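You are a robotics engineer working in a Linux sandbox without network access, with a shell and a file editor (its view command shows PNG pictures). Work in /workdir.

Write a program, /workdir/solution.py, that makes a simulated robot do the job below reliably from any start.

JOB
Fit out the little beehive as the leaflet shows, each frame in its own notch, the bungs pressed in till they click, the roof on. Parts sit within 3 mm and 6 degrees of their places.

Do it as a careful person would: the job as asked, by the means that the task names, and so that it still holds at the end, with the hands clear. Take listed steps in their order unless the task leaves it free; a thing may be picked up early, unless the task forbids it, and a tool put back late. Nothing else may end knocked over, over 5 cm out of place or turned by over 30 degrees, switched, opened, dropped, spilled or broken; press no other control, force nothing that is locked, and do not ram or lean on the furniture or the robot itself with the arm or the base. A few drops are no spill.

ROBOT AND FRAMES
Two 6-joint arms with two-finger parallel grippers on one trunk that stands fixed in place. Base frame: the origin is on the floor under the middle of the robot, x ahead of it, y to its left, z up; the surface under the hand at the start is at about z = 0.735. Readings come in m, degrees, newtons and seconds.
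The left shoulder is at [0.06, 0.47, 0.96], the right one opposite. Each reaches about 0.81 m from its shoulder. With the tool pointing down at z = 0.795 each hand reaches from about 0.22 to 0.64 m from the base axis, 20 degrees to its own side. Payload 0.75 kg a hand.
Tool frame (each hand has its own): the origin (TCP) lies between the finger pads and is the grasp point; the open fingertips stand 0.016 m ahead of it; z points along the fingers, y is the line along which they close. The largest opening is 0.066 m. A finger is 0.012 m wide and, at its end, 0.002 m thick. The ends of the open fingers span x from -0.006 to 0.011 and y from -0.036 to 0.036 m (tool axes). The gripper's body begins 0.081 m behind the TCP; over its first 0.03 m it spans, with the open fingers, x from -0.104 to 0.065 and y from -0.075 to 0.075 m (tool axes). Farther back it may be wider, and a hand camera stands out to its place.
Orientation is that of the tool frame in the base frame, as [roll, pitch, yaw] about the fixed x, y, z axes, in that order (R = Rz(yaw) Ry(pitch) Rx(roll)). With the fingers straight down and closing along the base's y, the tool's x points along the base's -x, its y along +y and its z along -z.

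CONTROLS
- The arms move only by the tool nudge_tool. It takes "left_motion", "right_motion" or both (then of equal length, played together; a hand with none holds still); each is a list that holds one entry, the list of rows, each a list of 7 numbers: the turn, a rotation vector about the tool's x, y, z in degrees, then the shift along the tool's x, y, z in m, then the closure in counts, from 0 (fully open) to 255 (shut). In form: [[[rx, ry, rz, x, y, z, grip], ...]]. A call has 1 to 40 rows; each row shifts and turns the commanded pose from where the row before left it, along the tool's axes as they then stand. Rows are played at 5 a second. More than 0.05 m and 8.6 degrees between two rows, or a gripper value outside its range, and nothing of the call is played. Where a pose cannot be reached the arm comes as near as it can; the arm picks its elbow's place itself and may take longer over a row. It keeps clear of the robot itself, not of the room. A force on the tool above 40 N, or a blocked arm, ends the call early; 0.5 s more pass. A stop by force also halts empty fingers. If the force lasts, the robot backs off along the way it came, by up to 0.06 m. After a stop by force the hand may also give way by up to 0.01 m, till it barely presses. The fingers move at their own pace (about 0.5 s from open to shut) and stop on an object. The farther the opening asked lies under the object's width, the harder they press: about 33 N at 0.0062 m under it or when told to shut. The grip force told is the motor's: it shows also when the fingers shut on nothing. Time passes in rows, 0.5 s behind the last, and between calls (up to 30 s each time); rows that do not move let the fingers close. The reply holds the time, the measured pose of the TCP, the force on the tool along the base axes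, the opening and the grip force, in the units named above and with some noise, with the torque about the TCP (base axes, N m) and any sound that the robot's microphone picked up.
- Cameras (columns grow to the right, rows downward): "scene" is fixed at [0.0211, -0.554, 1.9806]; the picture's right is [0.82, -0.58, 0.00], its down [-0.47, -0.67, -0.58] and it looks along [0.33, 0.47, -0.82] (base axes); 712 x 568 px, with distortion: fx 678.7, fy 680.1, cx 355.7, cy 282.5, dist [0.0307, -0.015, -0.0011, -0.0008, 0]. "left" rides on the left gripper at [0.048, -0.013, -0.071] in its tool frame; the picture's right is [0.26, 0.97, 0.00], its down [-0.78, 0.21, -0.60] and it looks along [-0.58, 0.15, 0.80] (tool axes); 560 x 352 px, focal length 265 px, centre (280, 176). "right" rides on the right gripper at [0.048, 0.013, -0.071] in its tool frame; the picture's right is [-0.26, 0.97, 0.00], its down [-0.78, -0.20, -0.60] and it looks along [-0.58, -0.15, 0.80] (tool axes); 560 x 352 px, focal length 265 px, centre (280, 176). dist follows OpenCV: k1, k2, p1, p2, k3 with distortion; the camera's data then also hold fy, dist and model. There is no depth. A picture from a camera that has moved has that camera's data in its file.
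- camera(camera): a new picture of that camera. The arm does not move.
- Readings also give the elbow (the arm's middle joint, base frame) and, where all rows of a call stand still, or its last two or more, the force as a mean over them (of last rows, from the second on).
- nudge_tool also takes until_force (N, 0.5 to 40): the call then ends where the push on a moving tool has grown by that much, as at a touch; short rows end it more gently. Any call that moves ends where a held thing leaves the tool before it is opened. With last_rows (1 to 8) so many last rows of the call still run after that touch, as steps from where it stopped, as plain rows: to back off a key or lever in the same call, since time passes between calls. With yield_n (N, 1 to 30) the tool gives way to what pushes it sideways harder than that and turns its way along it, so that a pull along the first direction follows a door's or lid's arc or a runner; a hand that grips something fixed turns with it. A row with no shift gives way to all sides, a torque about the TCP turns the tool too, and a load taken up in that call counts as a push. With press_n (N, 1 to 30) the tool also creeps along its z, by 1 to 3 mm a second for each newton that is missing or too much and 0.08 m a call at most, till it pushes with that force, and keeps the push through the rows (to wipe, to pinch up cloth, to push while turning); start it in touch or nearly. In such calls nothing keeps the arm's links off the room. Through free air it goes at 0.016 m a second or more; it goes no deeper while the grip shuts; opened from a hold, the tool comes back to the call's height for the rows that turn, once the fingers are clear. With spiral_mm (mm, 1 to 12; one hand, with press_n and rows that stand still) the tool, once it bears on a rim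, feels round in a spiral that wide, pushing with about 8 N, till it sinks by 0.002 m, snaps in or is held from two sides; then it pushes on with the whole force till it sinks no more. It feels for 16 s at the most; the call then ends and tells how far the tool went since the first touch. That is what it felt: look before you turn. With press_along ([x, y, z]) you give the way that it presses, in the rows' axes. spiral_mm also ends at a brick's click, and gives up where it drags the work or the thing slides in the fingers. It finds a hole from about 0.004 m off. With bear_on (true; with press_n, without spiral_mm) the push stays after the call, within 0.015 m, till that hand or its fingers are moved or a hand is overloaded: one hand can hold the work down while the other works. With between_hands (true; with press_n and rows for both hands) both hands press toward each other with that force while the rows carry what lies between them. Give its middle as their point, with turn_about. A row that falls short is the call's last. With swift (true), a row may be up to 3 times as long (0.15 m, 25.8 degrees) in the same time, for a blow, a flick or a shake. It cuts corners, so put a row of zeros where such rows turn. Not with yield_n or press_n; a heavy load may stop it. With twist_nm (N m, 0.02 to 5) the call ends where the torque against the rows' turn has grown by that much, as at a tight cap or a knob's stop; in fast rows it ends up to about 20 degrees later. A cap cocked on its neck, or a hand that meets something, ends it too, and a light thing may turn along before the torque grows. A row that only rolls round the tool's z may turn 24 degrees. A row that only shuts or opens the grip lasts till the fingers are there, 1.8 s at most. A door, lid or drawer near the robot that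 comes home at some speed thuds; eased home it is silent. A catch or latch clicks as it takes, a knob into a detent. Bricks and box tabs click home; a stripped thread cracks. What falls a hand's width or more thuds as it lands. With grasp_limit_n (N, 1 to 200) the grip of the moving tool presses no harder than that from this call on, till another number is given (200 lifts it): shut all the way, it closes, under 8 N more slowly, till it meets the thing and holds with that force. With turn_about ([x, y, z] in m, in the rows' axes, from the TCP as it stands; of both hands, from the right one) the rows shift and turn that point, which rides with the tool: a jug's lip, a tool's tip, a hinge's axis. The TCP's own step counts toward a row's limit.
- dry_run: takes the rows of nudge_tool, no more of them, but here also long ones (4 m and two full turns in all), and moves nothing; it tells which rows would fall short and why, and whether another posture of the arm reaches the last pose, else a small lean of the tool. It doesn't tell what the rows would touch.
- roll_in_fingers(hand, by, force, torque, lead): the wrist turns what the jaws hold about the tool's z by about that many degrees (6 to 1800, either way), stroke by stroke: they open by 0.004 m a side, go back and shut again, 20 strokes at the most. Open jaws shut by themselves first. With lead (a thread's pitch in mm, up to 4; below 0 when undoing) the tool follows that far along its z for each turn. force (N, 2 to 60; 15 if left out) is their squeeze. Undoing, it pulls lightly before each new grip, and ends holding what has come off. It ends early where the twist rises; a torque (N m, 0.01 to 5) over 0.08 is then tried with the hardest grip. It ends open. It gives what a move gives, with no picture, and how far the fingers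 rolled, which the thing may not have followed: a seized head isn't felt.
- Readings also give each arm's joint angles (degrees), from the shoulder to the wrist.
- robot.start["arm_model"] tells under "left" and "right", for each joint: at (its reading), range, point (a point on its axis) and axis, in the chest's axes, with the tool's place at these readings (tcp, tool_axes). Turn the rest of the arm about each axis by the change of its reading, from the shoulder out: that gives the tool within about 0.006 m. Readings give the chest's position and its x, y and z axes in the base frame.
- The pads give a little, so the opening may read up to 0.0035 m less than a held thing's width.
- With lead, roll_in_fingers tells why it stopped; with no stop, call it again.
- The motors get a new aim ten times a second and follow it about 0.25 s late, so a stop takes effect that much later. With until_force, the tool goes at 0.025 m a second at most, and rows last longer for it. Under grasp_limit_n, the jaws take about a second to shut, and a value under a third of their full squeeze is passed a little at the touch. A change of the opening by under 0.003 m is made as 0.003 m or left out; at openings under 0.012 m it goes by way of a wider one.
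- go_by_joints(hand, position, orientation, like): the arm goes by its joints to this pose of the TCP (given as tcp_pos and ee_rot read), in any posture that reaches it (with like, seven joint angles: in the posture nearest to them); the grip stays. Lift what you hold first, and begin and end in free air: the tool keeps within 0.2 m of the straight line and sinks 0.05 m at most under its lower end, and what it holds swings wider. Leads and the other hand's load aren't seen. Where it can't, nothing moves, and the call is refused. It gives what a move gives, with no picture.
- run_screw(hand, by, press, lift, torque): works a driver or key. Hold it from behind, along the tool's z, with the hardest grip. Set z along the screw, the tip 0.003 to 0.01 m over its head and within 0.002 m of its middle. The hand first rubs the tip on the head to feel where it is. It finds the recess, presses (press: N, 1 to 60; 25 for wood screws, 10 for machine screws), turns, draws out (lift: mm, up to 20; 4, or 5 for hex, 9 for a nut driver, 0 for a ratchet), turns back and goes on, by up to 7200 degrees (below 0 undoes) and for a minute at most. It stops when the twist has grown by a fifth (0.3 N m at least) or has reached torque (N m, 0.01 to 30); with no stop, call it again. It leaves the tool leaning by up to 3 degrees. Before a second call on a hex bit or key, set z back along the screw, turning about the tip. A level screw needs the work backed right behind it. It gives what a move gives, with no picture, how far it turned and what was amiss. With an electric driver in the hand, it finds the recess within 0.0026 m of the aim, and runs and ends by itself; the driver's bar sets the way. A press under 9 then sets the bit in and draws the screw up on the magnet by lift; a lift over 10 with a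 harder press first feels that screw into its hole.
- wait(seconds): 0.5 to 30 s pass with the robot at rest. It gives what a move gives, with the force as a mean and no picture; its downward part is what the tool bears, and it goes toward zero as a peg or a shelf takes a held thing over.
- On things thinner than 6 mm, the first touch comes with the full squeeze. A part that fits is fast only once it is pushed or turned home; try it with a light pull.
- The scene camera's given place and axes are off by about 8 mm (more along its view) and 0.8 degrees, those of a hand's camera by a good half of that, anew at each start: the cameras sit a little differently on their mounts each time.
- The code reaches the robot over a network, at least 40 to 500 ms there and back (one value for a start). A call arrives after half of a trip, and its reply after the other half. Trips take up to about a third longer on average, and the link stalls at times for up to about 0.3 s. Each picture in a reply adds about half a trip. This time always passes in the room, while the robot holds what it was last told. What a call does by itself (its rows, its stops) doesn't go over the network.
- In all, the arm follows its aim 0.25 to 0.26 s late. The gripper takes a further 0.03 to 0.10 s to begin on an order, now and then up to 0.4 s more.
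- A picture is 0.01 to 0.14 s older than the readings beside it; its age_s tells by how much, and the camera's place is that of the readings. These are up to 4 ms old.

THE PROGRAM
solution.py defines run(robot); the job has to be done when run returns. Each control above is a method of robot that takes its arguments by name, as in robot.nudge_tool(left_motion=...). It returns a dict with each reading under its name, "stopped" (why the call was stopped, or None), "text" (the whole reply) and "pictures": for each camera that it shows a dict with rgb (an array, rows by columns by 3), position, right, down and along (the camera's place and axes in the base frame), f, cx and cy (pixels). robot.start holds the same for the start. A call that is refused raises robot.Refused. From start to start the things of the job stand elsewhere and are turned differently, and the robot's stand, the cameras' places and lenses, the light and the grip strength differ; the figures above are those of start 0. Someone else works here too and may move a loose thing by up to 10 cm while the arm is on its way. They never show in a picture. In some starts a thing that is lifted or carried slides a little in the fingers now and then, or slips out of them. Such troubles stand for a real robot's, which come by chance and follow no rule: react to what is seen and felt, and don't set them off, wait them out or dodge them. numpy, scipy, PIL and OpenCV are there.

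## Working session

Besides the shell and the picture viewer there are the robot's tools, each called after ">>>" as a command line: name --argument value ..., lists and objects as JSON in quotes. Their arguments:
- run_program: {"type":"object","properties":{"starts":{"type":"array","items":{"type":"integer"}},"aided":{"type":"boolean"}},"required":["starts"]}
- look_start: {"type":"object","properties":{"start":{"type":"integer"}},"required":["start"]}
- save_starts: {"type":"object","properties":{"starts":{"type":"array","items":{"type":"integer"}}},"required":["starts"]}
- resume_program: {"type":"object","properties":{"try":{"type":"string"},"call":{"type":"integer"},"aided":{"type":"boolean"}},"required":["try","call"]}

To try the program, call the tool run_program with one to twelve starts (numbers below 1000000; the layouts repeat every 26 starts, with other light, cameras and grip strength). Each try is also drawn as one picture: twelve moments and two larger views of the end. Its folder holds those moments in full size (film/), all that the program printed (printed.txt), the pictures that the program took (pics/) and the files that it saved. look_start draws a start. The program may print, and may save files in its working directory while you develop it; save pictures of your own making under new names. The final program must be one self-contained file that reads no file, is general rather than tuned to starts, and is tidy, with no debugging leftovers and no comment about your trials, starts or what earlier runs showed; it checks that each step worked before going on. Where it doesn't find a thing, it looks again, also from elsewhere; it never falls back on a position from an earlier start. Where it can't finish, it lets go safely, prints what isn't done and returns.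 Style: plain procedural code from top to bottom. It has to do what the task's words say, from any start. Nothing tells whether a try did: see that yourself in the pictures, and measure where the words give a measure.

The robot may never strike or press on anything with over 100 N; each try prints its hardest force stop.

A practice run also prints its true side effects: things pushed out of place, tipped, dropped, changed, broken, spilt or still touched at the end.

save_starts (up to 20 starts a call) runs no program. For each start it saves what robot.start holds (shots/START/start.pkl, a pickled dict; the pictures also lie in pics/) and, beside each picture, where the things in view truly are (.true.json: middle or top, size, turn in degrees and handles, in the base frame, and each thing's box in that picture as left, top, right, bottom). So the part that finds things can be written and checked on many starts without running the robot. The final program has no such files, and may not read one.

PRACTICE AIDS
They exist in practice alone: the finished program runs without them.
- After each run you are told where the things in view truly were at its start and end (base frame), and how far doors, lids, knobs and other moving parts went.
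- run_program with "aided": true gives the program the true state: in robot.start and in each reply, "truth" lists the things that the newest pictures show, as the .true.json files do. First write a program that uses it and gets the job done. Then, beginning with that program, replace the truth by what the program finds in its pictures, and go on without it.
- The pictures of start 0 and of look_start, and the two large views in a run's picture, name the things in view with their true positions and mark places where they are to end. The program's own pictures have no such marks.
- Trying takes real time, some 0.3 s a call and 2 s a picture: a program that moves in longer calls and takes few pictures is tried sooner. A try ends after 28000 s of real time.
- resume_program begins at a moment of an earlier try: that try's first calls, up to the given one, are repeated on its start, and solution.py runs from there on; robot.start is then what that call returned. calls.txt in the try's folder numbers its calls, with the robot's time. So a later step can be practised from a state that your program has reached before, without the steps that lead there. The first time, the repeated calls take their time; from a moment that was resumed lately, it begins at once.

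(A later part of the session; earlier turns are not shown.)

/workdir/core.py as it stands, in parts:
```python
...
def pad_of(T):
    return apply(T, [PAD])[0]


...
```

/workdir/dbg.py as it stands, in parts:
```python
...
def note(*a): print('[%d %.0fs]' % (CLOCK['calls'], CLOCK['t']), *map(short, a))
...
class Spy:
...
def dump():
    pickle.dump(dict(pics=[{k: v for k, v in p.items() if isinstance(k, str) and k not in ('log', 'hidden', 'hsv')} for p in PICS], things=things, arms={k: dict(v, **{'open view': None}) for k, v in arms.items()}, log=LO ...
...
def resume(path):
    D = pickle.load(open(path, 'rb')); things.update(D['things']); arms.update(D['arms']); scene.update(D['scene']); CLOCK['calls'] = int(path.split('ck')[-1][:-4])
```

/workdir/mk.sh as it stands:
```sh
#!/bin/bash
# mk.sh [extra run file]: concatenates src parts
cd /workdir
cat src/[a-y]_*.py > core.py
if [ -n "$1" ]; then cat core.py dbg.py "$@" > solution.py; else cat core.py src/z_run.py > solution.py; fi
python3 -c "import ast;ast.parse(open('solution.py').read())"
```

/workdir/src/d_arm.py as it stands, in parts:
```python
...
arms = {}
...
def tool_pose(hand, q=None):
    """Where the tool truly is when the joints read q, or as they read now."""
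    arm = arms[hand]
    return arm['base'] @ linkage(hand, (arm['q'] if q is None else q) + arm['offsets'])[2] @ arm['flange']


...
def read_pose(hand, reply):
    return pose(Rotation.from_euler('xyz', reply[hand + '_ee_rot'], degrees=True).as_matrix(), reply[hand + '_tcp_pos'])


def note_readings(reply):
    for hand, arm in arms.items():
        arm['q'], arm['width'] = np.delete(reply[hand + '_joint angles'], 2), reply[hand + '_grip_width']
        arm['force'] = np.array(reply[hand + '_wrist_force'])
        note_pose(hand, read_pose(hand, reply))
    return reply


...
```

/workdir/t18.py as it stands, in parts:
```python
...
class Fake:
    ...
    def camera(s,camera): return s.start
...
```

```bash
cd /workdir && cat src/i_move.py dbg.py x8.py
```

```text
# ---------------------------------------------------------------- taking and putting

def pad_of(T):
    return apply(T, [PAD])[0]


def pad_motions(hand):
    """How the pads shift and turn in the room for a degree of each joint."""
    return np.kron(np.eye(2), tool_pose(hand)[:3, :3]) @ derivative(lambda q: tool_pose(hand, q) @ shift(PAD), arms[hand]['q'])


def creep(robot, hand, move, twist):
    """Moves the pads a little, mainly down, without turning back shoulder or elbow, which have much play."""
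    scale = spread([0.15, 0.15, 0.4], 0.4)
    least = np.array([-np.inf, -12 * move[2], -12 * move[2], -np.inf, -np.inf, -np.inf])
    step = lsq_linear(np.vstack([pad_motions(hand) / scale[:, None], np.eye(6)]), np.r_[np.r_[move, twist] / scale, np.zeros(6)], (least, np.inf)).x
    if not send(robot, hand, [arms[hand]['command'] + step]):
        raise Trouble('the %s arm was stopped' % hand)


def hover(robot, hand, P):
    """Goes straight to P and ends with the joints' play taken up downward, so that the tool can creep down from there."""
    start = tool_pose(hand)
    length, angle = apart(start, P)
    path = joints_for(hand, between(start, P, int(max(length / 0.008, angle / 3)) + 1))
    higher = path - np.outer(np.linspace(0, 1, len(path) + 1)[1:], [0, 0.7, 0.7, 0, -1.4, 0])
    if not follow(robot, hand, np.clip(np.vstack([higher, (higher[-1] + path[-1]) / 2, path[-1]]), LOWEST, HIGHEST)):
        raise Trouble('the %s arm was stopped' % hand)


def lower(robot, hand, goal, guided=False):
    """Creeps down to goal, keeping the tool over it, and stops early at a touch. Returns the height that is left."""
    arm, owed = arms[hand], 0
    while True:
        now = tool_pose(hand)
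        error, twist = pad_of(goal) - pad_of(now), as_step(goal @ inverse(now))[3:]
        TRACE.append(np.r_[error * 1000, np.degrees(np.linalg.norm(twist)), owed * 1000, arm['force'][2]])  #D
        friction = 2.1 / max(lever_of(hand, arm['q']), 0.2)
        if error[2] > -0.0007 or owed > 0.018 or (owed > 0.003 and arm['force'][2] > friction + 2):
            trace()  #D
            return -error[2]
        sideways = np.clip(0.5 * error[:2], -0.0005, 0.0005) if guided else np.clip(0.8 * error[:2], -0.003, 0.003)
        down = np.clip(-0.3 * error[2], 0.0015, 0.004)
        creep(robot, hand, np.r_[sideways, -down], 0.3 * twist * (not guided))
        owed = max(0, owed + down + pad_of(tool_pose(hand))[2] - pad_of(now)[2])


def lift(robot, hand, height):
    if not slide(robot, hand, shift(height * Z) @ tool_pose(hand), 0.006, True):
        raise Trouble('the %s arm was stopped while lifting' % hand)


def opening_for(name, P, width, gaps):
    """The widest of these openings that has room."""
    return min(next((width + gap for gap in gaps if hand_room(name, P[None], width + gap)[0] > 0.002), width + gaps[-1]), OPEN)


def measure_held(picture, hand):
    """Finds how the part sits in the fingers."""
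    name, tool = arms[hand]['held'], tool_pose(hand)
    thing = things[name]
    fits = [search([(picture, model_of(name), screens(name))], tool @ thing['in tool'],
                   covariance(mm, degrees, inverse(thing['in tool']) @ shift(PAD)))
            for mm, degrees in (([1.5, 1, 1.5], [1.5, 3, 1.5]), ([6, 1.5, 6], [5, 15, 5]))]
    fit = max(fits, key=merit)
    note('held', name, 'score %.2f n %d' % (fit['score'], fit['count']), shift(-PAD) @ inverse(tool) @ fit['pose'] @ inverse(thing['in tool']) @ shift(PAD), 'width %.1f' % (arms[hand]['width'] * 1000))  #D
    if fit['score'] < 0.4 or arms[hand]['width'] < 0.003:
        raise Trouble('the %s is not seen in the fingers' % name)
    thing['in tool'] = inverse(tool) @ fit['pose']


def take(robot, name, hand, grasp, lean, width, **_):
    """Grips a part and lifts it clear."""
    arm, thing = arms[hand], things[name]
    P = thing['pose'] @ grasp @ lean
    free_hand(robot, hand)
    arm['grip'] = opening_for(name, P, width, (0.022, 0.016, 0.012, 0.009, 0.007))
    travel(robot, hand, joints_for(hand, backed(P)))
    picture = photograph(robot, hand)
    fit = sight(picture, name)
    note('before', name, fit, inverse(thing['pose']) @ fit['pose'], 'opening', arm['grip'])  #D
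    if fit['score'] < 0.45 or fit['strain'] > 30:
        thing['pose'] = None
        raise Trouble('the %s is no longer there' % name)
    note_fit(name, fit)
    if notice_changes(picture):
        raise Trouble('something near the %s has moved' % name)
    P, height = thing['pose'] @ grasp @ lean, way_out(name)
    for _ in range(3):
        hover(robot, hand, shift(ABOVE * Z) @ P)
        if lower(robot, hand, shift(0.0005 * Z) @ P) < 0.003:
            break
        lift(robot, hand, ABOVE)
    else:
        raise Trouble('the fingers did not get down to the %s' % name)
    set_grip(robot, hand, 0)
    note('closed', arm['width'], width)  #D
    if not -0.0045 < arm['width'] - width < 0.003:
        set_grip(robot, hand, opening_for(name, P, width, (0.016, 0.012, 0.007)))
        raise Trouble('the fingers did not close on the %s' % name)
    arm['held'] = name
    thing.update({'in tool': inverse(grasp), 'width': width})
    lift(robot, hand, height)
    measure_held(photograph(robot, hand), hand)


def base_in(picture, base):
    """The pose in which the picture shows the thing that a part is to go on, or None."""
    T = things[base]['pose']
    doubt = covariance(0.8, 0.25, inverse(picture['view'] @ T))
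    fit = refine([(picture, model_of(base), screens(base))], T, T, doubt, (6, 4, 3, 2, 2))
    note('base', 'score %.2f n %d strain %.1f' % (fit['score'], fit['count'], fit['strain']), inverse(T) @ fit['pose'])  #D
    return fit['pose'] if fit['score'] > 0.45 and fit['count'] > 100 else None


def aim(robot, hand, place, seat):
    """Looks at the held part and at its place; returns the tool's pose that seats it."""
    name = arms[hand]['held']
    picture = photograph(robot, hand)
    measure_held(picture, hand)
    base = None if place['base'] == 'table' else base_in(picture, place['base'])
    return (things[place['base']]['pose'] if base is None else base) @ seat @ inverse(things[name]['in tool'])


def height_over(hand, goal):
    """How far the held part's least seated corner is above where it is with the tool at goal."""
    thing = things[arms[hand]['held']]
    corners = apply(thing['in tool'], corners_of(thing['kind']))
    return (apply(tool_pose(hand), corners) - apply(goal, corners))[:, 2].max()


def pass_gate(robot, hand, place, seat, goal, gate):
    """Lowers the held part through a narrow mouth, with a new aim whenever it catches there."""
    for _ in range(8):
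        hover(robot, hand, shift((gate + 0.012) * Z - 0.1 * place['lead'] * berth_pose(place)[:3, 0]) @ goal)
        lower(robot, hand, shift(max(gate - 0.005, 0) * Z) @ goal)
        goal = aim(robot, hand, place, seat)
        note('gate', gate, height_over(hand, goal))  #D
        if height_over(hand, goal) < max(gate - 0.0025, 0.002):
            return goal
        lift(robot, hand, 0.01)
    raise Trouble('the %s does not go into its place' % arms[hand]['held'])


def press(robot, hand):
    """Pushes straight down, harder and harder, till something clicks, and eases off again."""
    arm = arms[hand]
    relaxed, motions = arm['command'], pad_motions(hand)
    per_newton = -motions[2] * np.degrees(1) ** 2 / STIFFNESS
    for force in range(3, 37, 3):
        stopped = not send(robot, hand, [relaxed + force * per_newton])
        note('press', force, arm['force'], pad_of(tool_pose(hand)) * 1000, [l for l in arm['sounds'].split('\n') if 'click' in l or 'sound' in l])  #D
        if stopped or 'click' in arm['sounds'] or arm['force'][2] > 34:
            break
    clicked = 'click' in arm['sounds']
    send(robot, hand, np.linspace(arm['command'], relaxed, 5)[1:])
    return clicked


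def let_go(robot, hand):
    """Opens the fingers as far as there is room and draws the hand back."""
    arm, P = arms[hand], tool_pose(hand)
    name = arm['held']
    things[name].update(pose=P @ things[name]['in tool'], doubt=covariance(1, 1))
    set_grip(robot, hand, opening_for(name, P, things[name]['width'], (0.014, 0.01, 0.007, 0.005, 0.004)))
    arm['held'] = None
    path = np.concatenate([between(P, shift(0.012 * Z) @ P, 3), between(shift(0.012 * Z) @ P, backed(P), 4)])
    follow(robot, hand, np.clip(joints_for(hand, path), LOWEST, HIGHEST), True)


def put(robot, hand, place):
    """Carries the held part to a place and lets it go there."""
    name = arms[hand]['held']
    thing = things[name]
    _, _, cost = putting(hand, name, place, inverse(thing['in tool'])[None], np.array([thing['width']]))
    if not np.isfinite(cost).any():
        raise Trouble('the %s cannot be put down with this grip' % name)
    drop, like, _ = np.unravel_index(cost.argmin(), cost.shape)
    seat = place['pose'] @ likenesses(thing['kind'])[like]
    goal = things[place['base']]['pose'] @ seat @ inverse(thing['in tool'])
    above = (place['gates'][0] + ABOVE) * Z - place['lead'] * berth_pose(place)[:3, 0]
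    travel(robot, hand, joints_for(hand, shift(above) @ goal))
    goal = aim(robot, hand, place, seat)
    for gate in place['gates']:
        goal = pass_gate(robot, hand, place, seat, goal, gate)
    left = lower(robot, hand, shift(place['drops'][drop] * Z) @ goal, True)
    if place['base'] == 'crown board':
        thing['clicked'] = press(robot, hand)
    note('seated', name, 'drop', place['drops'][drop], 'left %.1f' % (left * 1000))  #D
    let_go(robot, hand)
    thing['pose'] = things[place['base']]['pose'] @ seat
    picture = photograph(robot, hand)
    fit = search([(picture, model_of(name), screens(name))], thing['pose'], covariance([3, 3, 8], 4))
    note('after', name, 'score %.2f n %d' % (fit['score'], fit['count']), inverse(thing['pose']) @ fit['pose'])  #D
    note_fit(name, fit)
    thing['loose'] = place['base'] == 'table'
# ---- debugging aids (not in the final program)
import pickle, time, os
np.set_printoptions(precision=2, suppress=True, linewidth=220)
LOG = []
def short(v):
    if isinstance(v, dict) and 'score' in v: return 'score %.2f n %d strain %.1f at %s' % (v['score'], v['count'], v['strain'], short(v['pose']))
    if isinstance(v, np.ndarray) and v.shape == (4, 4): return str(np.r_[v[:3, 3] * 1000, Rotation.from_matrix(v[:3, :3]).as_euler('xyz', degrees=True)].round(1))
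    if isinstance(v, float): return '%.4g' % v
    return str(v)
CLOCK = {'t': 0, 'calls': 0}
def note(*a): print('[%d %.0fs]' % (CLOCK['calls'], CLOCK['t']), *map(short, a))
def draw(picture, items, scale=2, flip=True):
    im = cv2.resize((255 * (picture['rgb'][..., ::-1] / 255.) ** 0.75).astype(np.uint8), None, fx=scale, fy=scale, interpolation=cv2.INTER_CUBIC)
    for k, (M, T) in enumerate(items):
        i = shown(picture, M, T, [it for m, it in enumerate(items) if m != k])
        for u in (project(picture, apply(picture['view'] @ T, M['points'][i])) + 0.5) * scale - 0.5:
            cv2.circle(im, (int(u[0] * 16), int(u[1] * 16)), 9, (255, 0, 255), -1, cv2.LINE_AA, 4)
    return im[::-1, ::-1].copy() if flip and 'q' in picture else im
PICS = []
class Spy:
    def __init__(s, robot): s.robot, s.start, s.Refused = robot, robot.start, robot.Refused
    def __getattr__(s, name):
        def call(**k):
            r = getattr(s.robot, name)(**k); CLOCK['calls'] += 1; CLOCK['t'] = r.get('t', CLOCK['t']); CLOCK['last'] = r
            if name == 'nudge_tool': LOG.append(dict(call=CLOCK['calls'], k=k, r={a: b for a, b in r.items() if a not in ('pictures', 'truth')}, before={h: (a['q'].copy(), a['command'].copy()) for h, a in arms.items()}))
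            if r.get('truth'): CLOCK['truth'] = r['truth']
            if r.get('stopped') or 'short' in r.get('text', ''): note('STOP', r.get('stopped'), [l for l in r['text'].split('\n') if 'short' in l])
            return r
        return call
_photograph = photograph
def photograph(robot, camera):
    p = _photograph(robot, camera); p['camera'] = camera; p['call'] = CLOCK['calls']; p['truth'] = CLOCK['last'].get('truth')
    p['things'] = {k: dict(v) for k, v in things.items()}; p['arms'] = {k: dict(v, **{'open view': None}) for k, v in arms.items()}; p['tag'] = CLOCK.get('tag')
    for old in PICS[-12:-11]:
        for k in [k for k in old if isinstance(k, tuple)]: del old[k]
    PICS.append(p); return p
def dump():
    pickle.dump(dict(pics=[{k: v for k, v in p.items() if isinstance(k, str) and k not in ('log', 'hidden', 'hsv')} for p in PICS], things=things, arms={k: dict(v, **{'open view': None}) for k, v in arms.items()}, log=LOG), open('log.pkl', 'wb'))
def load(path):
    D = pickle.load(open(path, 'rb')); things.clear(); things.update(D['things']); arms.clear(); arms.update(D['arms'])
    for i, p in enumerate(D['pics']):
        D['pics'][i] = p = dict(develop(p), view=p['view'])
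        if 'q' in p: p['hidden'] = mask_of(p, finger_solids(p['width']), inverse(arms[p['camera']]['camera'] @ p['view']))
    return D
def restore(p):
    things.clear(); things.update({k: dict(v) for k, v in p['things'].items()}); arms.clear(); arms.update({k: dict(v) for k, v in p['arms'].items()})
TRACE = []
def trace():
    print('   lower', ' | '.join('%.1f %.1f %.1f r%.1f o%.0f f%.0f' % tuple(t) for t in (TRACE if len(TRACE) < 9 else TRACE[:2] + TRACE[-6:])), '(%d)' % len(TRACE)); TRACE.clear()
def checkpoint():
    slim = {h: dict(a, **{'open view': {k: v for k, v in a['open view'].items() if k in ('f', 'cx', 'cy', 'hidden')}}) for h, a in arms.items()}
    pickle.dump(dict(things=things, arms=slim, scene=scene), open('ck%d.pkl' % CLOCK['calls'], 'wb')); note('CHECKPOINT')
def resume(path):
    D = pickle.load(open(path, 'rb')); things.update(D['things']); arms.update(D['arms']); scene.update(D['scene']); CLOCK['calls'] = int(path.split('ck')[-1][:-4])
def run(robot):
    robot = Spy(robot)
    try:
        resume('/workdir/runs/020_start16/ck55.pkl')
        note_readings(robot.wait(seconds=0.5))
        for name, kind, home in homes()[9:]:
            for attempt in range(3):
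                try:
                    confirm(robot, name)
                    move = plan_move(name, home); hand = move['hand']
                    take(robot, name, **move); break
                except Trouble as t: note(t)
            put(robot, hand, move['place'])
            checkpoint()
    finally:
        dump()
```

```bash
cd /workdir && ls runs/026_start16 && cat runs/026_start16/printed.txt | cut -c1-260 && sed -n 80,160p runs/026_start16/calls.txt | cut -c1-150
```

```text
calls.txt
ck114.pkl
ck155.pkl
ck201.pkl
ck86.pkl
film
film.png
log.pkl
pics
printed.txt
solution.py
[59 208s] confirm crown board score 0.79 n 742 strain 0.5 at [414.9 291.9 742.2  -2.3  -2.1  51.4]
[59 208s] PLAN crown board left 2.616 0 [407.1 283.9 768.2 176.9 -42.1  53.5] True
[61 215s] before crown board score 0.87 n 746 strain 0.2 at [414.7 291.8 742.4  -2.1  -1.9  51.5] [-0.1  0.1 -0.   0.2  0.2  0.1] opening 0.036
   lower -1.3 1.5 -14.2 r0.4 o0 f3 | 0.9 -0.2 -9.7 r0.1 o0 f3 | 1.4 -2.1 -5.4 r0.4 o0 f3 | -0.5 0.4 -4.7 r0.6 o1 f3 | -0.5 0.5 -3.7 r0.8 o1 f3 | -0.4 0.5 -2.5 r0.8 o2 f2 | 0.4 -0.4 -1.6 r0.8 o2 f3 | 0.4 -0.2 0.4 r0.8 o2 f2 (8)
[70 224s] closed 0.0135 0.014
[72 226s] held crown board score 0.87 n 411 [ 0.1 -0.   0.1  0.6  0.3 -0.1] width 13.5
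[74 235s] held crown board score 0.86 n 411 [-0. -0. -0. -0. -0.  0.] width 13.5
[74 235s] base score 0.00 n 0 strain 0.0 [0. 0. 0. 0. 0. 0.]
   lower 0.1 0.3 -14.2 r0.2 o0 f2 | -0.2 0.4 -10.9 r0.3 o1 f2 | 0.6 -0.3 -5.5 r0.4 o0 f2 | 0.5 -0.4 -4.3 r0.4 o0 f1 | 0.3 -0.3 -4.3 r0.3 o2 f3 | 0.3 -0.5 -2.0 r0.4 o1 f1 | 0.3 -0.6 -1.1 r0.5 o2 f1 | -0.7 0.4 -0.7 r0.1 o3 f4 (8)
[83 243s] held crown board score 0.85 n 411 [ 0.   0.  -0.  -0.1  0.2 -0. ] width 13.5
[83 243s] base score 0.00 n 0 strain 0.0 [0. 0. 0. 0. 0. 0.]
[83 243s] gate 0.0045 0.0009002
   lower -0.6 0.2 -0.6 r0.2 o0 f4 (1)
[83 243s] seated crown board drop 0 left 0.6
[86 247s] after crown board score 0.79 n 780 [ 0.7  0.1  0.6  0.1 -0.2 -0.1]
[86 247s] CHECKPOINT
[90 264s] confirm first bung score 0.78 n 80 strain 0.1 at [ 472.9 -303.5  744.8   -0.2    3.1   -3.1]
[90 264s] PLAN first bung right 4.777 0 [ 473.6 -313.   767.8 -176.2  -34.8   84.8] False
[92 278s] before first bung score 0.82 n 114 strain 0.7 at [ 472.9 -303.3  743.6    0.5    2.8   -2.5] [ 0.1  0.3 -1.1  0.7 -0.3  0.6] opening 0.05
   lower -0.6 -1.0 -15.2 r0.5 o0 f4 | 1.0 -0.4 -9.8 r0.3 o0 f4 | 0.1 0.7 -7.0 r0.3 o0 f4 | 0.4 0.7 -4.7 r0.4 o0 f4 | -0.9 0.7 -3.3 r0.8 o0 f3 | 0.9 0.1 -1.7 r0.8 o0 f4 | 1.6 -0.1 -0.1 r0.8 o0 f2 (7)
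[100 286s] closed 0.0262 0.028
[102 288s] held first bung score 0.90 n 80 [-1.3 -0.4  1.7  0.9  2.7 -0.7] width 26.2
[104 296s] held first bung score 0.92 n 80 [-0.  -0.1  0.1 -0.5  0.4 -1.1] width 26.2
   lower -0.9 0.2 -10.6 r0.5 o0 f3 | -0.8 0.1 -7.2 r0.6 o0 f3 | -0.6 0.5 -5.3 r0.5 o0 f3 | 0.5 0.3 -3.6 r0.4 o0 f2 | 0.7 0.6 -0.8 r0.4 o0 f2 | 1.0 0.6 0.6 r0.4 o0 f3 (6)
[111 302s] held first bung score 0.93 n 80 [ 0.2  0.2 -0.6 -1.8 -1.9 -1.4] width 26.2
[111 302s] gate 0 0.0005703
   lower 0.9 0.5 0.1 r2.9 o0 f3 (1)
[111 302s] seated first bung drop 0 left -0.1
[114 305s] after first bung score 0.94 n 109 [-0.5  0.7 -3.3  1.8  1.   0.2]
[114 305s] CHECKPOINT
[116 313s] confirm second bung score 0.74 n 84 strain 0.2 at [ 348.8 -408.8  735.5    0.5   -2.8    0.2]
[116 313s] PLAN second bung right 3.274 0 [ 355.9 -413.7  758.8  177.8  -32.8  151.4] True
[118 316s] before second bung score 0.74 n 114 strain 1.7 at [ 348.2 -408.9  734.3    0.3   -0.3    0.4] [-0.7 -0.1 -1.2 -0.2  2.5  0.2] opening 0.05
   lower 0.8 -1.8 -13.5 r0.3 o0 f3 | 1.4 -1.2 -9.4 r0.3 o0 f4 | 0.4 -0.6 -6.9 r0.4 o0 f2 | 1.5 0.5 -3.6 r0.2 o0 f4 | -0.2 0.9 -1.6 r0.9 o0 f3 | -1.2 0.6 -1.1 r1.2 o1 f3 | -1.1 0.3 0.2 r1.3 o1 f2 (7)
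[126 325s] closed 0.0262 0.028
[128 327s] held second bung score 0.94 n 78 [-0.2 -0.1  0.9  0.2  2.4  0.2] width 26.2
[131 341s] held second bung score 0.98 n 73 [-0.2 -0.1  0.4  1.4 -0.4  0.8] width 26.0
[131 341s] base score 0.86 n 450 strain 0.4 [ 0.2 -0.4 -0.2 -0.1 -0.1  0. ]
   lower 0.4 0.1 -16.7 r0.3 o0 f2 | -0.4 -1.0 -13.3 r0.2 o1 f4 | 0.1 -0.8 -5.3 r0.4 o0 f1 | 0.2 -0.1 -4.6 r0.6 o1 f3 | 0.0 0.0 -3.2 r0.6 o1 f3 | -0.0 -0.1 -2.3 r0.6 o2 f3 | 0.0 -0.1 -2.3 r0.6 o3 f3 | -0.4 -0.3 -0.6 r0.1 o3 f10 (9)
[141 350s] held second bung score 0.97 n 70 [-0.  -0.1 -0.3  0.5 -0.   0.5] width 26.0
[141 350s] base score 0.80 n 350 strain 0.8 [ 0.4 -0.7 -0.1 -0.1 -0.1 -0.1]
[141 350s] gate 0.007 0.0029
   lower -0.1 -0.5 -2.7 r0.7 o0 f10 | -0.2 -0.8 -2.7 r0.6 o1 f10 | -0.4 -0.8 -2.6 r0.8 o3 f8 | 0.0 -0.6 -2.7 r0.9 o4 f6 (4)
[145 353s] press 3 [-2.2 -4.4 11.1] [546.62 -58.73 879.43] []
[146 354s] press 6 [ 7.3  4.6 14.9] [546.17 -58.98 878.14] []
[147 355s] press 9 [-0.1 -3.7 15.6] [544.11 -59.29 876.55] []
[148 356s] press 12 [ 3.9 -1.7 17.4] [543.2  -59.55 875.16] []
[149 356s] press 15 [12.   3.4 22.5] [542.22 -59.84 874.26] []
[150 357s] press 18 [ 4.2 -7.  20.1] [541.72 -59.87 874.38] []
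[151 359s] STOP stopped in row 1 (right hand): the force on the tool passed its limit at 40 N (the readings are from after the stop); the commanded pose is now the measured one []
[151 359s] press 21 [-3.2 -3.5  1.8] [542.03 -59.72 873.86] []
[152 360s] seated second bung drop 0 left 2.7
[155 364s] after second bung score 0.96 n 96 [ 1.7 -0.3 -1.9  0.2  1.8 -0.2]
[155 364s] CHECKPOINT
[159 384s] confirm roof score 0.70 n 730 strain 2.0 at [ 612.1 -285.3  744.4    0.2    0.3  179.2]
[159 384s] PLAN roof right 3.348 0 [ 611.5 -302.8  796.3  179.4  -54.8   89.7] True
[161 389s] before roof score 0.70 n 367 strain 1.1 at [ 612.  -285.4  744.2   -0.3   -0.   179.4] [ 0.1  0.1 -0.8 -0.5 -0.4  0.2] opening 0.038
   lower 1.0 -0.3 -14.0 r0.4 o0 f2 | 0.3 0.2 -9.6 r0.3 o0 f3 | 1.6 -0.0 -4.1 r0.3 o0 f4 | -0.3 0.1 -3.3 r0.5 o1 f3 | -0.7 0.1 -2.9 r0.6 o2 f4 | -1.3 0.1 -2.4 r0.8 o3 f3 | -0.6 0.2 0.1 r0.7 o2 f4 (7)
[169 398s] closed 0.0156 0.016
[171 399s] held roof score 0.70 n 334 [-1.1  0.  -0.6  0.6  0.1 -0.1] width 15.6
[173 406s] held roof score 0.67 n 336 [ 0.1 -0.1 -0.  -0.3 -0.1 -0. ] width 15.6
[173 406s] base score 0.00 n 0 strain 0.0 [0. 0. 0. 0. 0. 0.]
   lower 0.9 0.1 -12.6 r0.7 o0 f-2 | -0.2 0.0 -9.6 r0.6 o1 f-1 | -0.6 -0.0 -8.7 r0.5 o3 f1 | -0.5 -0.1 -5.3 r0.5 o2 f1 | -0.5 -0.2 -3.5 r0.4 o2 f-1 | -0.3 -0.7 -2.5 r0.4 o2 f-0 | 0.3 -0.2 -0.3 r0.8 o2 f-0 (7)
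[181 413s] held roof score 0.66 n 336 [-0.  -0.   0.  -0.1  0.1  0. ] width 15.6
[181 413s] base score 0.00 n 0 strain 0.0 [0. 0. 0. 0. 0. 0.]
[181 413s] gate 0.033 0.02982
   lower 0.6 -0.4 -28.2 r0.8 o0 f-0 | 0.9 0.1 -26.3 r0.7 o2 f1 | -0.2 -0.3 -1.6 r1.1 o8 f2 | -0.1 -0.5 -1.4 r0.9 o9 f4 | -0.4 -0.6 -1.4 r0.9 o11 f5 | -0.4 -0.8 -1.4 r0.9 o13 f4 | -0.3 -0.7 -1.4 r0.9 o14 f4 | -0.2 -0.7 -1.3 r0.8 o15 f8 (18)
[198 427s] seated roof drop 0 left 1.3
[201 430s] after roof score 0.67 n 382 [ 0.2 -1.6  0.8 -0.2 -0.1  0.3]
[201 430s] CHECKPOINT
80 241.1 s nudge_tool
81 241.9 s nudge_tool
82 242.7 s nudge_tool
83 242.8 s camera
84 244.2 s nudge_tool
85 246.7 s nudge_tool
86 246.7 s camera
87 255.9 s nudge_tool
88 258.3 s nudge_tool
89 264.3 s nudge_tool
90 264.4 s camera
91 277.7 s nudge_tool
92 277.8 s camera
93 280.3 s nudge_tool
94 281.2 s nudge_tool
95 282.0 s nudge_tool
96 282.8 s nudge_tool
97 283.6 s nudge_tool
98 284.4 s nudge_tool
99 285.2 s nudge_tool
100 286.2 s nudge_tool
101 287.8 s nudge_tool
102 287.9 s camera
103 295.6 s nudge_tool
104 295.6 s camera
105 297.6 s nudge_tool
106 298.4 s nudge_tool
107 299.2 s nudge_tool
108 300.0 s nudge_tool
109 300.9 s nudge_tool
110 301.7 s nudge_tool
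111 301.8 s camera
112 303.0 s nudge_tool
113 305.4 s nudge_tool
114 305.5 s camera
115 313.0 s nudge_tool
116 313.0 s camera
117 316.3 s nudge_tool
118 316.4 s camera
119 319.1 s nudge_tool
120 319.9 s nudge_tool
121 320.8 s nudge_tool
122 321.5 s nudge_tool
123 322.5 s nudge_tool
124 323.3 s nudge_tool
125 324.1 s nudge_tool
126 325.1 s nudge_tool
127 326.7 s nudge_tool
128 326.8 s camera
129 336.0 s nudge_tool
130 341.0 s nudge_tool
131 341.1 s camera
132 343.0 s nudge_tool
133 343.8 s nudge_tool
134 344.6 s nudge_tool
135 345.4 s nudge_tool
136 346.2 s nudge_tool
137 347.3 s nudge_tool
138 348.1 s nudge_tool
139 348.9 s nudge_tool
140 349.7 s nudge_tool
141 349.8 s camera
142 350.8 s nudge_tool
143 351.6 s nudge_tool
144 352.4 s nudge_tool
145 353.2 s nudge_tool
146 354.0 s nudge_tool
147 354.9 s nudge_tool
148 355.7 s nudge_tool
149 356.5 s nudge_tool
150 357.3 s nudge_tool
151 358.6 s nudge_tool
152 360.0 s nudge_tool
153 361.3 s nudge_tool
154 363.9 s nudge_tool
155 364.0 s camera
156 373.1 s nudge_tool
157 381.9 s nudge_tool
158 383.5 s nudge_tool
159 383.6 s camera
160 389.2 s nudge_tool
```

```bash
cd /workdir && cat > x9.py <<'EOF'
def run(robot):
    robot = Spy(robot)
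    try:
        resume('/workdir/runs/026_start16/ck114.pkl')
        r = note_readings(robot.wait(seconds=0.5))
        hand = 'right'; arm = arms[hand]
        def show(tag, r):
            note_readings(r)
            note(tag, arm['force'], pad_of(tool_pose(hand)) * 1000, arm['q'], [k for k in r if not k.startswith(('left', 'right'))])
            print('   ', [l for l in r['text'].split('\n') if not l.startswith(('left_', 'right_', 'chest', 't:'))])
        def truth():
            p = robot.camera(camera='right')
            for t in p.get('truth') or []:
                if 'bung' in str(t.get('name')) or 'crown' in str(t.get('name')): print('    ', {k: v for k, v in t.items() if k != 'box'})
        show('start', r); truth()
        for force in (8, 14, 20, 26):
            down = -read_pose(hand, r)[2, :3]
            r = robot.nudge_tool(right_motion=[[[0] * 6 + [255]] * 10], press_n=force, press_along=down.tolist())
            show('press %d' % force, r); truth()
    finally:
        dump()
EOF
./mk.sh x9.py
```

```text
(no output)
```

>>> resume_program --try "026_start16" --call 144 --aided true

```text
start 16: the program ran to its end; ended at 365 s after 10 calls; force stops 0; side effects: hive crown is still touched; hive bung1 is still touched; picture: runs/027_start16/film.png
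truly, at the start (base frame, m): mating hive box middle [0.526, 0.015, 0.802], turned -90.0 degrees; honey frame middle [0.633, 0.358, 0.785], turned -90.0 degrees; foundation frame middle [0.633, 0.202, 0.785], turned -90.0 degrees; brood frame middle [0.633, 0.41, 0.785], turned -90.0 degrees; foundation frame middle [0.633, 0.254, 0.785], turned -90.0 degrees; honey frame middle [0.633, 0.306, 0.785], turned -90.0 degrees; queen excluder middle [0.455, -0.17, 0.787], turned -90.0 degrees; frame feeder middle [0.455, -0.235, 0.786], turned -90.0 degrees; landing board middle [0.42, -0.36, 0.754], turned -90.0 degrees; entrance block middle [0.49, -0.37, 0.766], turned -90.0 degrees; crown board middle [0.419, 0.294, 0.757], turned -38.0 degrees; hive roof middle [0.623, -0.282, 0.773], turned -90.0 degrees; feed hole bung middle [0.485, -0.3, 0.755], turned -90.0 degrees; feed hole bung middle [0.36, -0.407, 0.746], turned 166.0 degrees; hive parts board middle [0.545, 0.015, 0.745], turned -90.0 degrees
truly, at the end (base frame, m): mating hive box middle [0.527, 0.015, 0.803], turned -90.0 degrees; honey frame middle [0.633, 0.358, 0.785], turned -90.0 degrees; foundation frame middle [0.633, 0.202, 0.785], turned -90.0 degrees; brood frame middle [0.633, 0.41, 0.785], turned -90.0 degrees; foundation frame middle [0.633, 0.254, 0.785], turned -90.0 degrees; honey frame middle [0.633, 0.306, 0.785], turned -90.0 degrees; queen excluder middle [0.455, -0.17, 0.787], turned -90.0 degrees; frame feeder middle [0.455, -0.235, 0.786], turned -90.0 degrees; landing board middle [0.42, -0.36, 0.754], turned -90.0 degrees; entrance block middle [0.49, -0.37, 0.766], turned -90.0 degrees; crown board middle [0.557, 0.015, 0.872], turned -90.0 degrees; hive roof middle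 [0.623, -0.282, 0.773], turned -90.0 degrees; feed hole bung middle [0.233, 0.008, 0.746], turned -17.0 degrees; feed hole bung middle [0.558, -0.055, 0.874], turned 14.0 degrees; hive parts board middle [0.545, 0.015, 0.745], turned -90.0 degrees; beehive leaflet middle [0.82, 0.015, 0.868], turned -90.0 degrees
, 0.132, 0.03], 'yaw': -90.0, 'tilt': 0, 'foot_top_z': [0.857, 0.887]}
     {'name': 'feed hole bung', 'centre': [0.233, 0.008, 0.746], 'size': [0.028, 0.028, 0.022], 'yaw': -17.0, 'tilt': 0, 'foot_top_z': [0.735, 0.757]}
     {'name': 'feed hole bung', 'centre': [0.556, -0.055, 0.876], 'size': [0.028, 0.028, 0.022], 'yaw': 14.0, 'tilt': 2, 'foot_top_z': [0.864, 0.887]}
[119 359s] press 14 [ 2.1  6.8 16.1] [547.53 -58.97 877.53] [  48.93   52.08   46.84  -32.02   63.36 -122.98] ['stopped', 'text', 't', 'chest position', 'chest axes', 'truth', 'pictures']
    ["right joints allow a turn about the tool's z of: [290.0, -50.0]"]
     {'name': 'crown board', 'centre': [0.556, 0.015, 0.872], 'size': [0.254, 0.132, 0.03], 'yaw': -90.0, 'tilt': 0, 'foot_top_z': [0.857, 0.887]}
     {'name': 'feed hole bung', 'centre': [0.233, 0.008, 0.746], 'size': [0.028, 0.028, 0.022], 'yaw': -17.0, 'tilt': 0, 'foot_top_z': [0.735, 0.757]}
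     {'name': 'feed hole bung', 'centre': [0.556, -0.055, 0.875], 'size': [0.028, 0.028, 0.022], 'yaw': 14.0, 'tilt': 2, 'foot_top_z': [0.863, 0.887]}
[121 362s] press 20 [-3.  -0.8 20.2] [549.88 -58.91 874.14] [  48.88   52.05   47.89  -32.95   61.74 -121.86] ['stopped', 'text', 't', 'chest position', 'chest axes', 'truth', 'pictures']
    ["right joints allow a turn about the tool's z of: [290.0, -50.0]"]
     {'name': 'crown board', 'centre': [0.556, 0.015, 0.872], 'size': [0.254, 0.132, 0.03], 'yaw': -90.0, 'tilt': 0, 'foot_top_z': [0.857, 0.887]}
     {'name': 'feed hole bung', 'centre': [0.233, 0.008, 0.746], 'size': [0.028, 0.028, 0.022], 'yaw': -17.0, 'tilt': 0, 'foot_top_z': [0.735, 0.757]}
     {'name': 'feed hole bung', 'centre': [0.558, -0.055, 0.874], 'size': [0.028, 0.028, 0.022], 'yaw': 14.0, 'tilt': 7, 'foot_top_z': [0.861, 0.887]}
[123 364s] press 26 [-8.2 -2.9 27.4] [550.87 -58.73 873.83] [  48.9    51.84   48.61  -33.58   60.82 -120.89] ['stopped', 'text', 't', 'chest position', 'chest axes', 'truth', 'pictures']
    ["right joints allow a turn about the tool's z of: [290.0, -50.0]"]
     {'name': 'crown board', 'centre': [0.557, 0.015, 0.872], 'size': [0.254, 0.132, 0.03], 'yaw': -90.0, 'tilt': 0, 'foot_top_z': [0.857, 0.887]}
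     {'name': 'feed hole bung', 'centre': [0.233, 0.008, 0.746], 'size': [0.028, 0.028, 0.022], 'yaw': -17.0, 'tilt': 0, 'foot_top_z': [0.735, 0.757]}
     {'name': 'feed hole bung', 'centre': [0.558, -0.055, 0.874], 'size': [0.028, 0.028, 0.022], 'yaw': 14.0, 'tilt': 8, 'foot_top_z': [0.861, 0.887]}
```

```bash
cd /workdir && cat runs/027_start16/printed.txt | cut -c1-250; ls runs/027_start16/pics | tail -8
```

```text
[115 354s] start [ 5.4  8.8 12.2] [546.74 -58.88 878.56] [  48.93   52.2    46.24  -31.58   64.09 -123.68] ['stopped', 'text', 't', 'chest position', 'chest axes', 'truth', 'pictures']
    []
     {'name': 'crown board', 'centre': [0.556, 0.015, 0.872], 'size': [0.254, 0.132, 0.03], 'yaw': -90.0, 'tilt': 0, 'foot_top_z': [0.857, 0.887]}
     {'name': 'feed hole bung', 'centre': [0.233, 0.008, 0.746], 'size': [0.028, 0.028, 0.022], 'yaw': -17.0, 'tilt': 0, 'foot_top_z': [0.735, 0.757]}
     {'name': 'feed hole bung', 'centre': [0.556, -0.055, 0.876], 'size': [0.028, 0.028, 0.022], 'yaw': 14.0, 'tilt': 2, 'foot_top_z': [0.864, 0.887]}
[117 356s] press 8 [ 3.6  6.5 11.1] [546.74 -58.88 878.56] [  48.93   52.2    46.24  -31.58   64.09 -123.68] ['stopped', 'text', 't', 'chest position', 'chest axes', 'truth', 'pictures']
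    ["right joints allow a turn about the tool's z of: [290.0, -50.0]"]
     {'name': 'crown board', 'centre': [0.556, 0.015, 0.872], 'size': [0.254, 0.132, 0.03], 'yaw': -90.0, 'tilt': 0, 'foot_top_z': [0.857, 0.887]}
     {'name': 'feed hole bung', 'centre': [0.233, 0.008, 0.746], 'size': [0.028, 0.028, 0.022], 'yaw': -17.0, 'tilt': 0, 'foot_top_z': [0.735, 0.757]}
     {'name': 'feed hole bung', 'centre': [0.556, -0.055, 0.876], 'size': [0.028, 0.028, 0.022], 'yaw': 14.0, 'tilt': 2, 'foot_top_z': [0.864, 0.887]}
[119 359s] press 14 [ 2.1  6.8 16.1] [547.53 -58.97 877.53] [  48.93   52.08   46.84  -32.02   63.36 -122.98] ['stopped', 'text', 't', 'chest position', 'chest axes', 'truth', 'pictures']
    ["right joints allow a turn about the tool's z of: [290.0, -50.0]"]
     {'name': 'crown board', 'centre': [0.556, 0.015, 0.872], 'size': [0.254, 0.132, 0.03], 'yaw': -90.0, 'tilt': 0, 'foot_top_z': [0.857, 0.887]}
     {'name': 'feed hole bung', 'centre': [0.233, 0.008, 0.746], 'size': [0.028, 0.028, 0.022], 'yaw': -17.0, 'tilt': 0, 'foot_top_z': [0.735, 0.757]}
     {'name': 'feed hole bung', 'centre': [0.556, -0.055, 0.875], 'size': [0.028, 0.028, 0.022], 'yaw': 14.0, 'tilt': 2, 'foot_top_z': [0.863, 0.887]}
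[121 362s] press 20 [-3.  -0.8 20.2] [549.88 -58.91 874.14] [  48.88   52.05   47.89  -32.95   61.74 -121.86] ['stopped', 'text', 't', 'chest position', 'chest axes', 'truth', 'pictures']
    ["right joints allow a turn about the tool's z of: [290.0, -50.0]"]
     {'name': 'crown board', 'centre': [0.556, 0.015, 0.872], 'size': [0.254, 0.132, 0.03], 'yaw': -90.0, 'tilt': 0, 'foot_top_z': [0.857, 0.887]}
     {'name': 'feed hole bung', 'centre': [0.233, 0.008, 0.746], 'size': [0.028, 0.028, 0.022], 'yaw': -17.0, 'tilt': 0, 'foot_top_z': [0.735, 0.757]}
     {'name': 'feed hole bung', 'centre': [0.558, -0.055, 0.874], 'size': [0.028, 0.028, 0.022], 'yaw': 14.0, 'tilt': 7, 'foot_top_z': [0.861, 0.887]}
[123 364s] press 26 [-8.2 -2.9 27.4] [550.87 -58.73 873.83] [  48.9    51.84   48.61  -33.58   60.82 -120.89] ['stopped', 'text', 't', 'chest position', 'chest axes', 'truth', 'pictures']
    ["right joints allow a turn about the tool's z of: [290.0, -50.0]"]
     {'name': 'crown board', 'centre': [0.557, 0.015, 0.872], 'size': [0.254, 0.132, 0.03], 'yaw': -90.0, 'tilt': 0, 'foot_top_z': [0.857, 0.887]}
     {'name': 'feed hole bung', 'centre': [0.233, 0.008, 0.746], 'size': [0.028, 0.028, 0.022], 'yaw': -17.0, 'tilt': 0, 'foot_top_z': [0.735, 0.757]}
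     {'name': 'feed hole bung', 'centre': [0.558, -0.055, 0.874], 'size': [0.028, 0.028, 0.022], 'yaw': 14.0, 'tilt': 8, 'foot_top_z': [0.861, 0.887]}
180_right.json
180_right.png
182_right.json
182_right.png
184_right.json
184_right.png
186_right.json
186_right.png
```

```bash
cd /workdir && cat mont.py | head -30; python3 -c "
import cv2,numpy as np
ims=[cv2.imread('runs/027_start16/pics/%s_right.png'%n)[::-1,::-1] for n in (180,184,186)]
ims=[cv2.resize(i[20:220,130:430],None,fx=2,fy=2,interpolation=cv2.INTER_CUBIC) for i in ims]
cv2.imwrite('v/m.png',np.hstack(ims))"; ls runs/027_start16/film; cat runs/027_start16/pics/186_right.json
```

```text
import sys,cv2,numpy as np
def mont(files,out,cols=2,scale=1.0):
    ims=[cv2.imread(f) if isinstance(f,str) else f for f in files]
    ims=[cv2.resize(i,None,fx=scale,fy=scale,interpolation=cv2.INTER_CUBIC if scale>1 else cv2.INTER_AREA) for i in ims]
    h=max(i.shape[0] for i in ims); w=max(i.shape[1] for i in ims)
    rows=(len(ims)+cols-1)//cols
    M=np.zeros((rows*h,cols*w,3),np.uint8)
    for k,i in enumerate(ims):
        M[k//cols*h:k//cols*h+i.shape[0],k%cols*w:k%cols*w+i.shape[1]]=i
        if isinstance(files[k],str): cv2.putText(M,files[k][-34:],(k%cols*w+4,k//cols*h+14),0,0.45,(0,255,255),1)
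    cv2.imwrite(out,M)
if __name__=='__main__':
    mont(sys.argv[4:],sys.argv[1],int(sys.argv[2]),float(sys.argv[3]))
00_195s.png
01_208s.png
02_219s.png
03_235s.png
04_256s.png
05_278s.png
06_278s.png
07_296s.png
08_313s.png
09_336s.png
10_356s.png
11_365s.png
{"position": [0.5489, -0.0588, 0.969], "right": [-0.2016, -0.976, -0.0823], "down": [-0.9794, 0.2017, 0.0081], "along": [0.0087, 0.0823, -0.9966], "f": 265.2, "cx": 280.0, "cy": 176.0, "age_s": 0.044}
```

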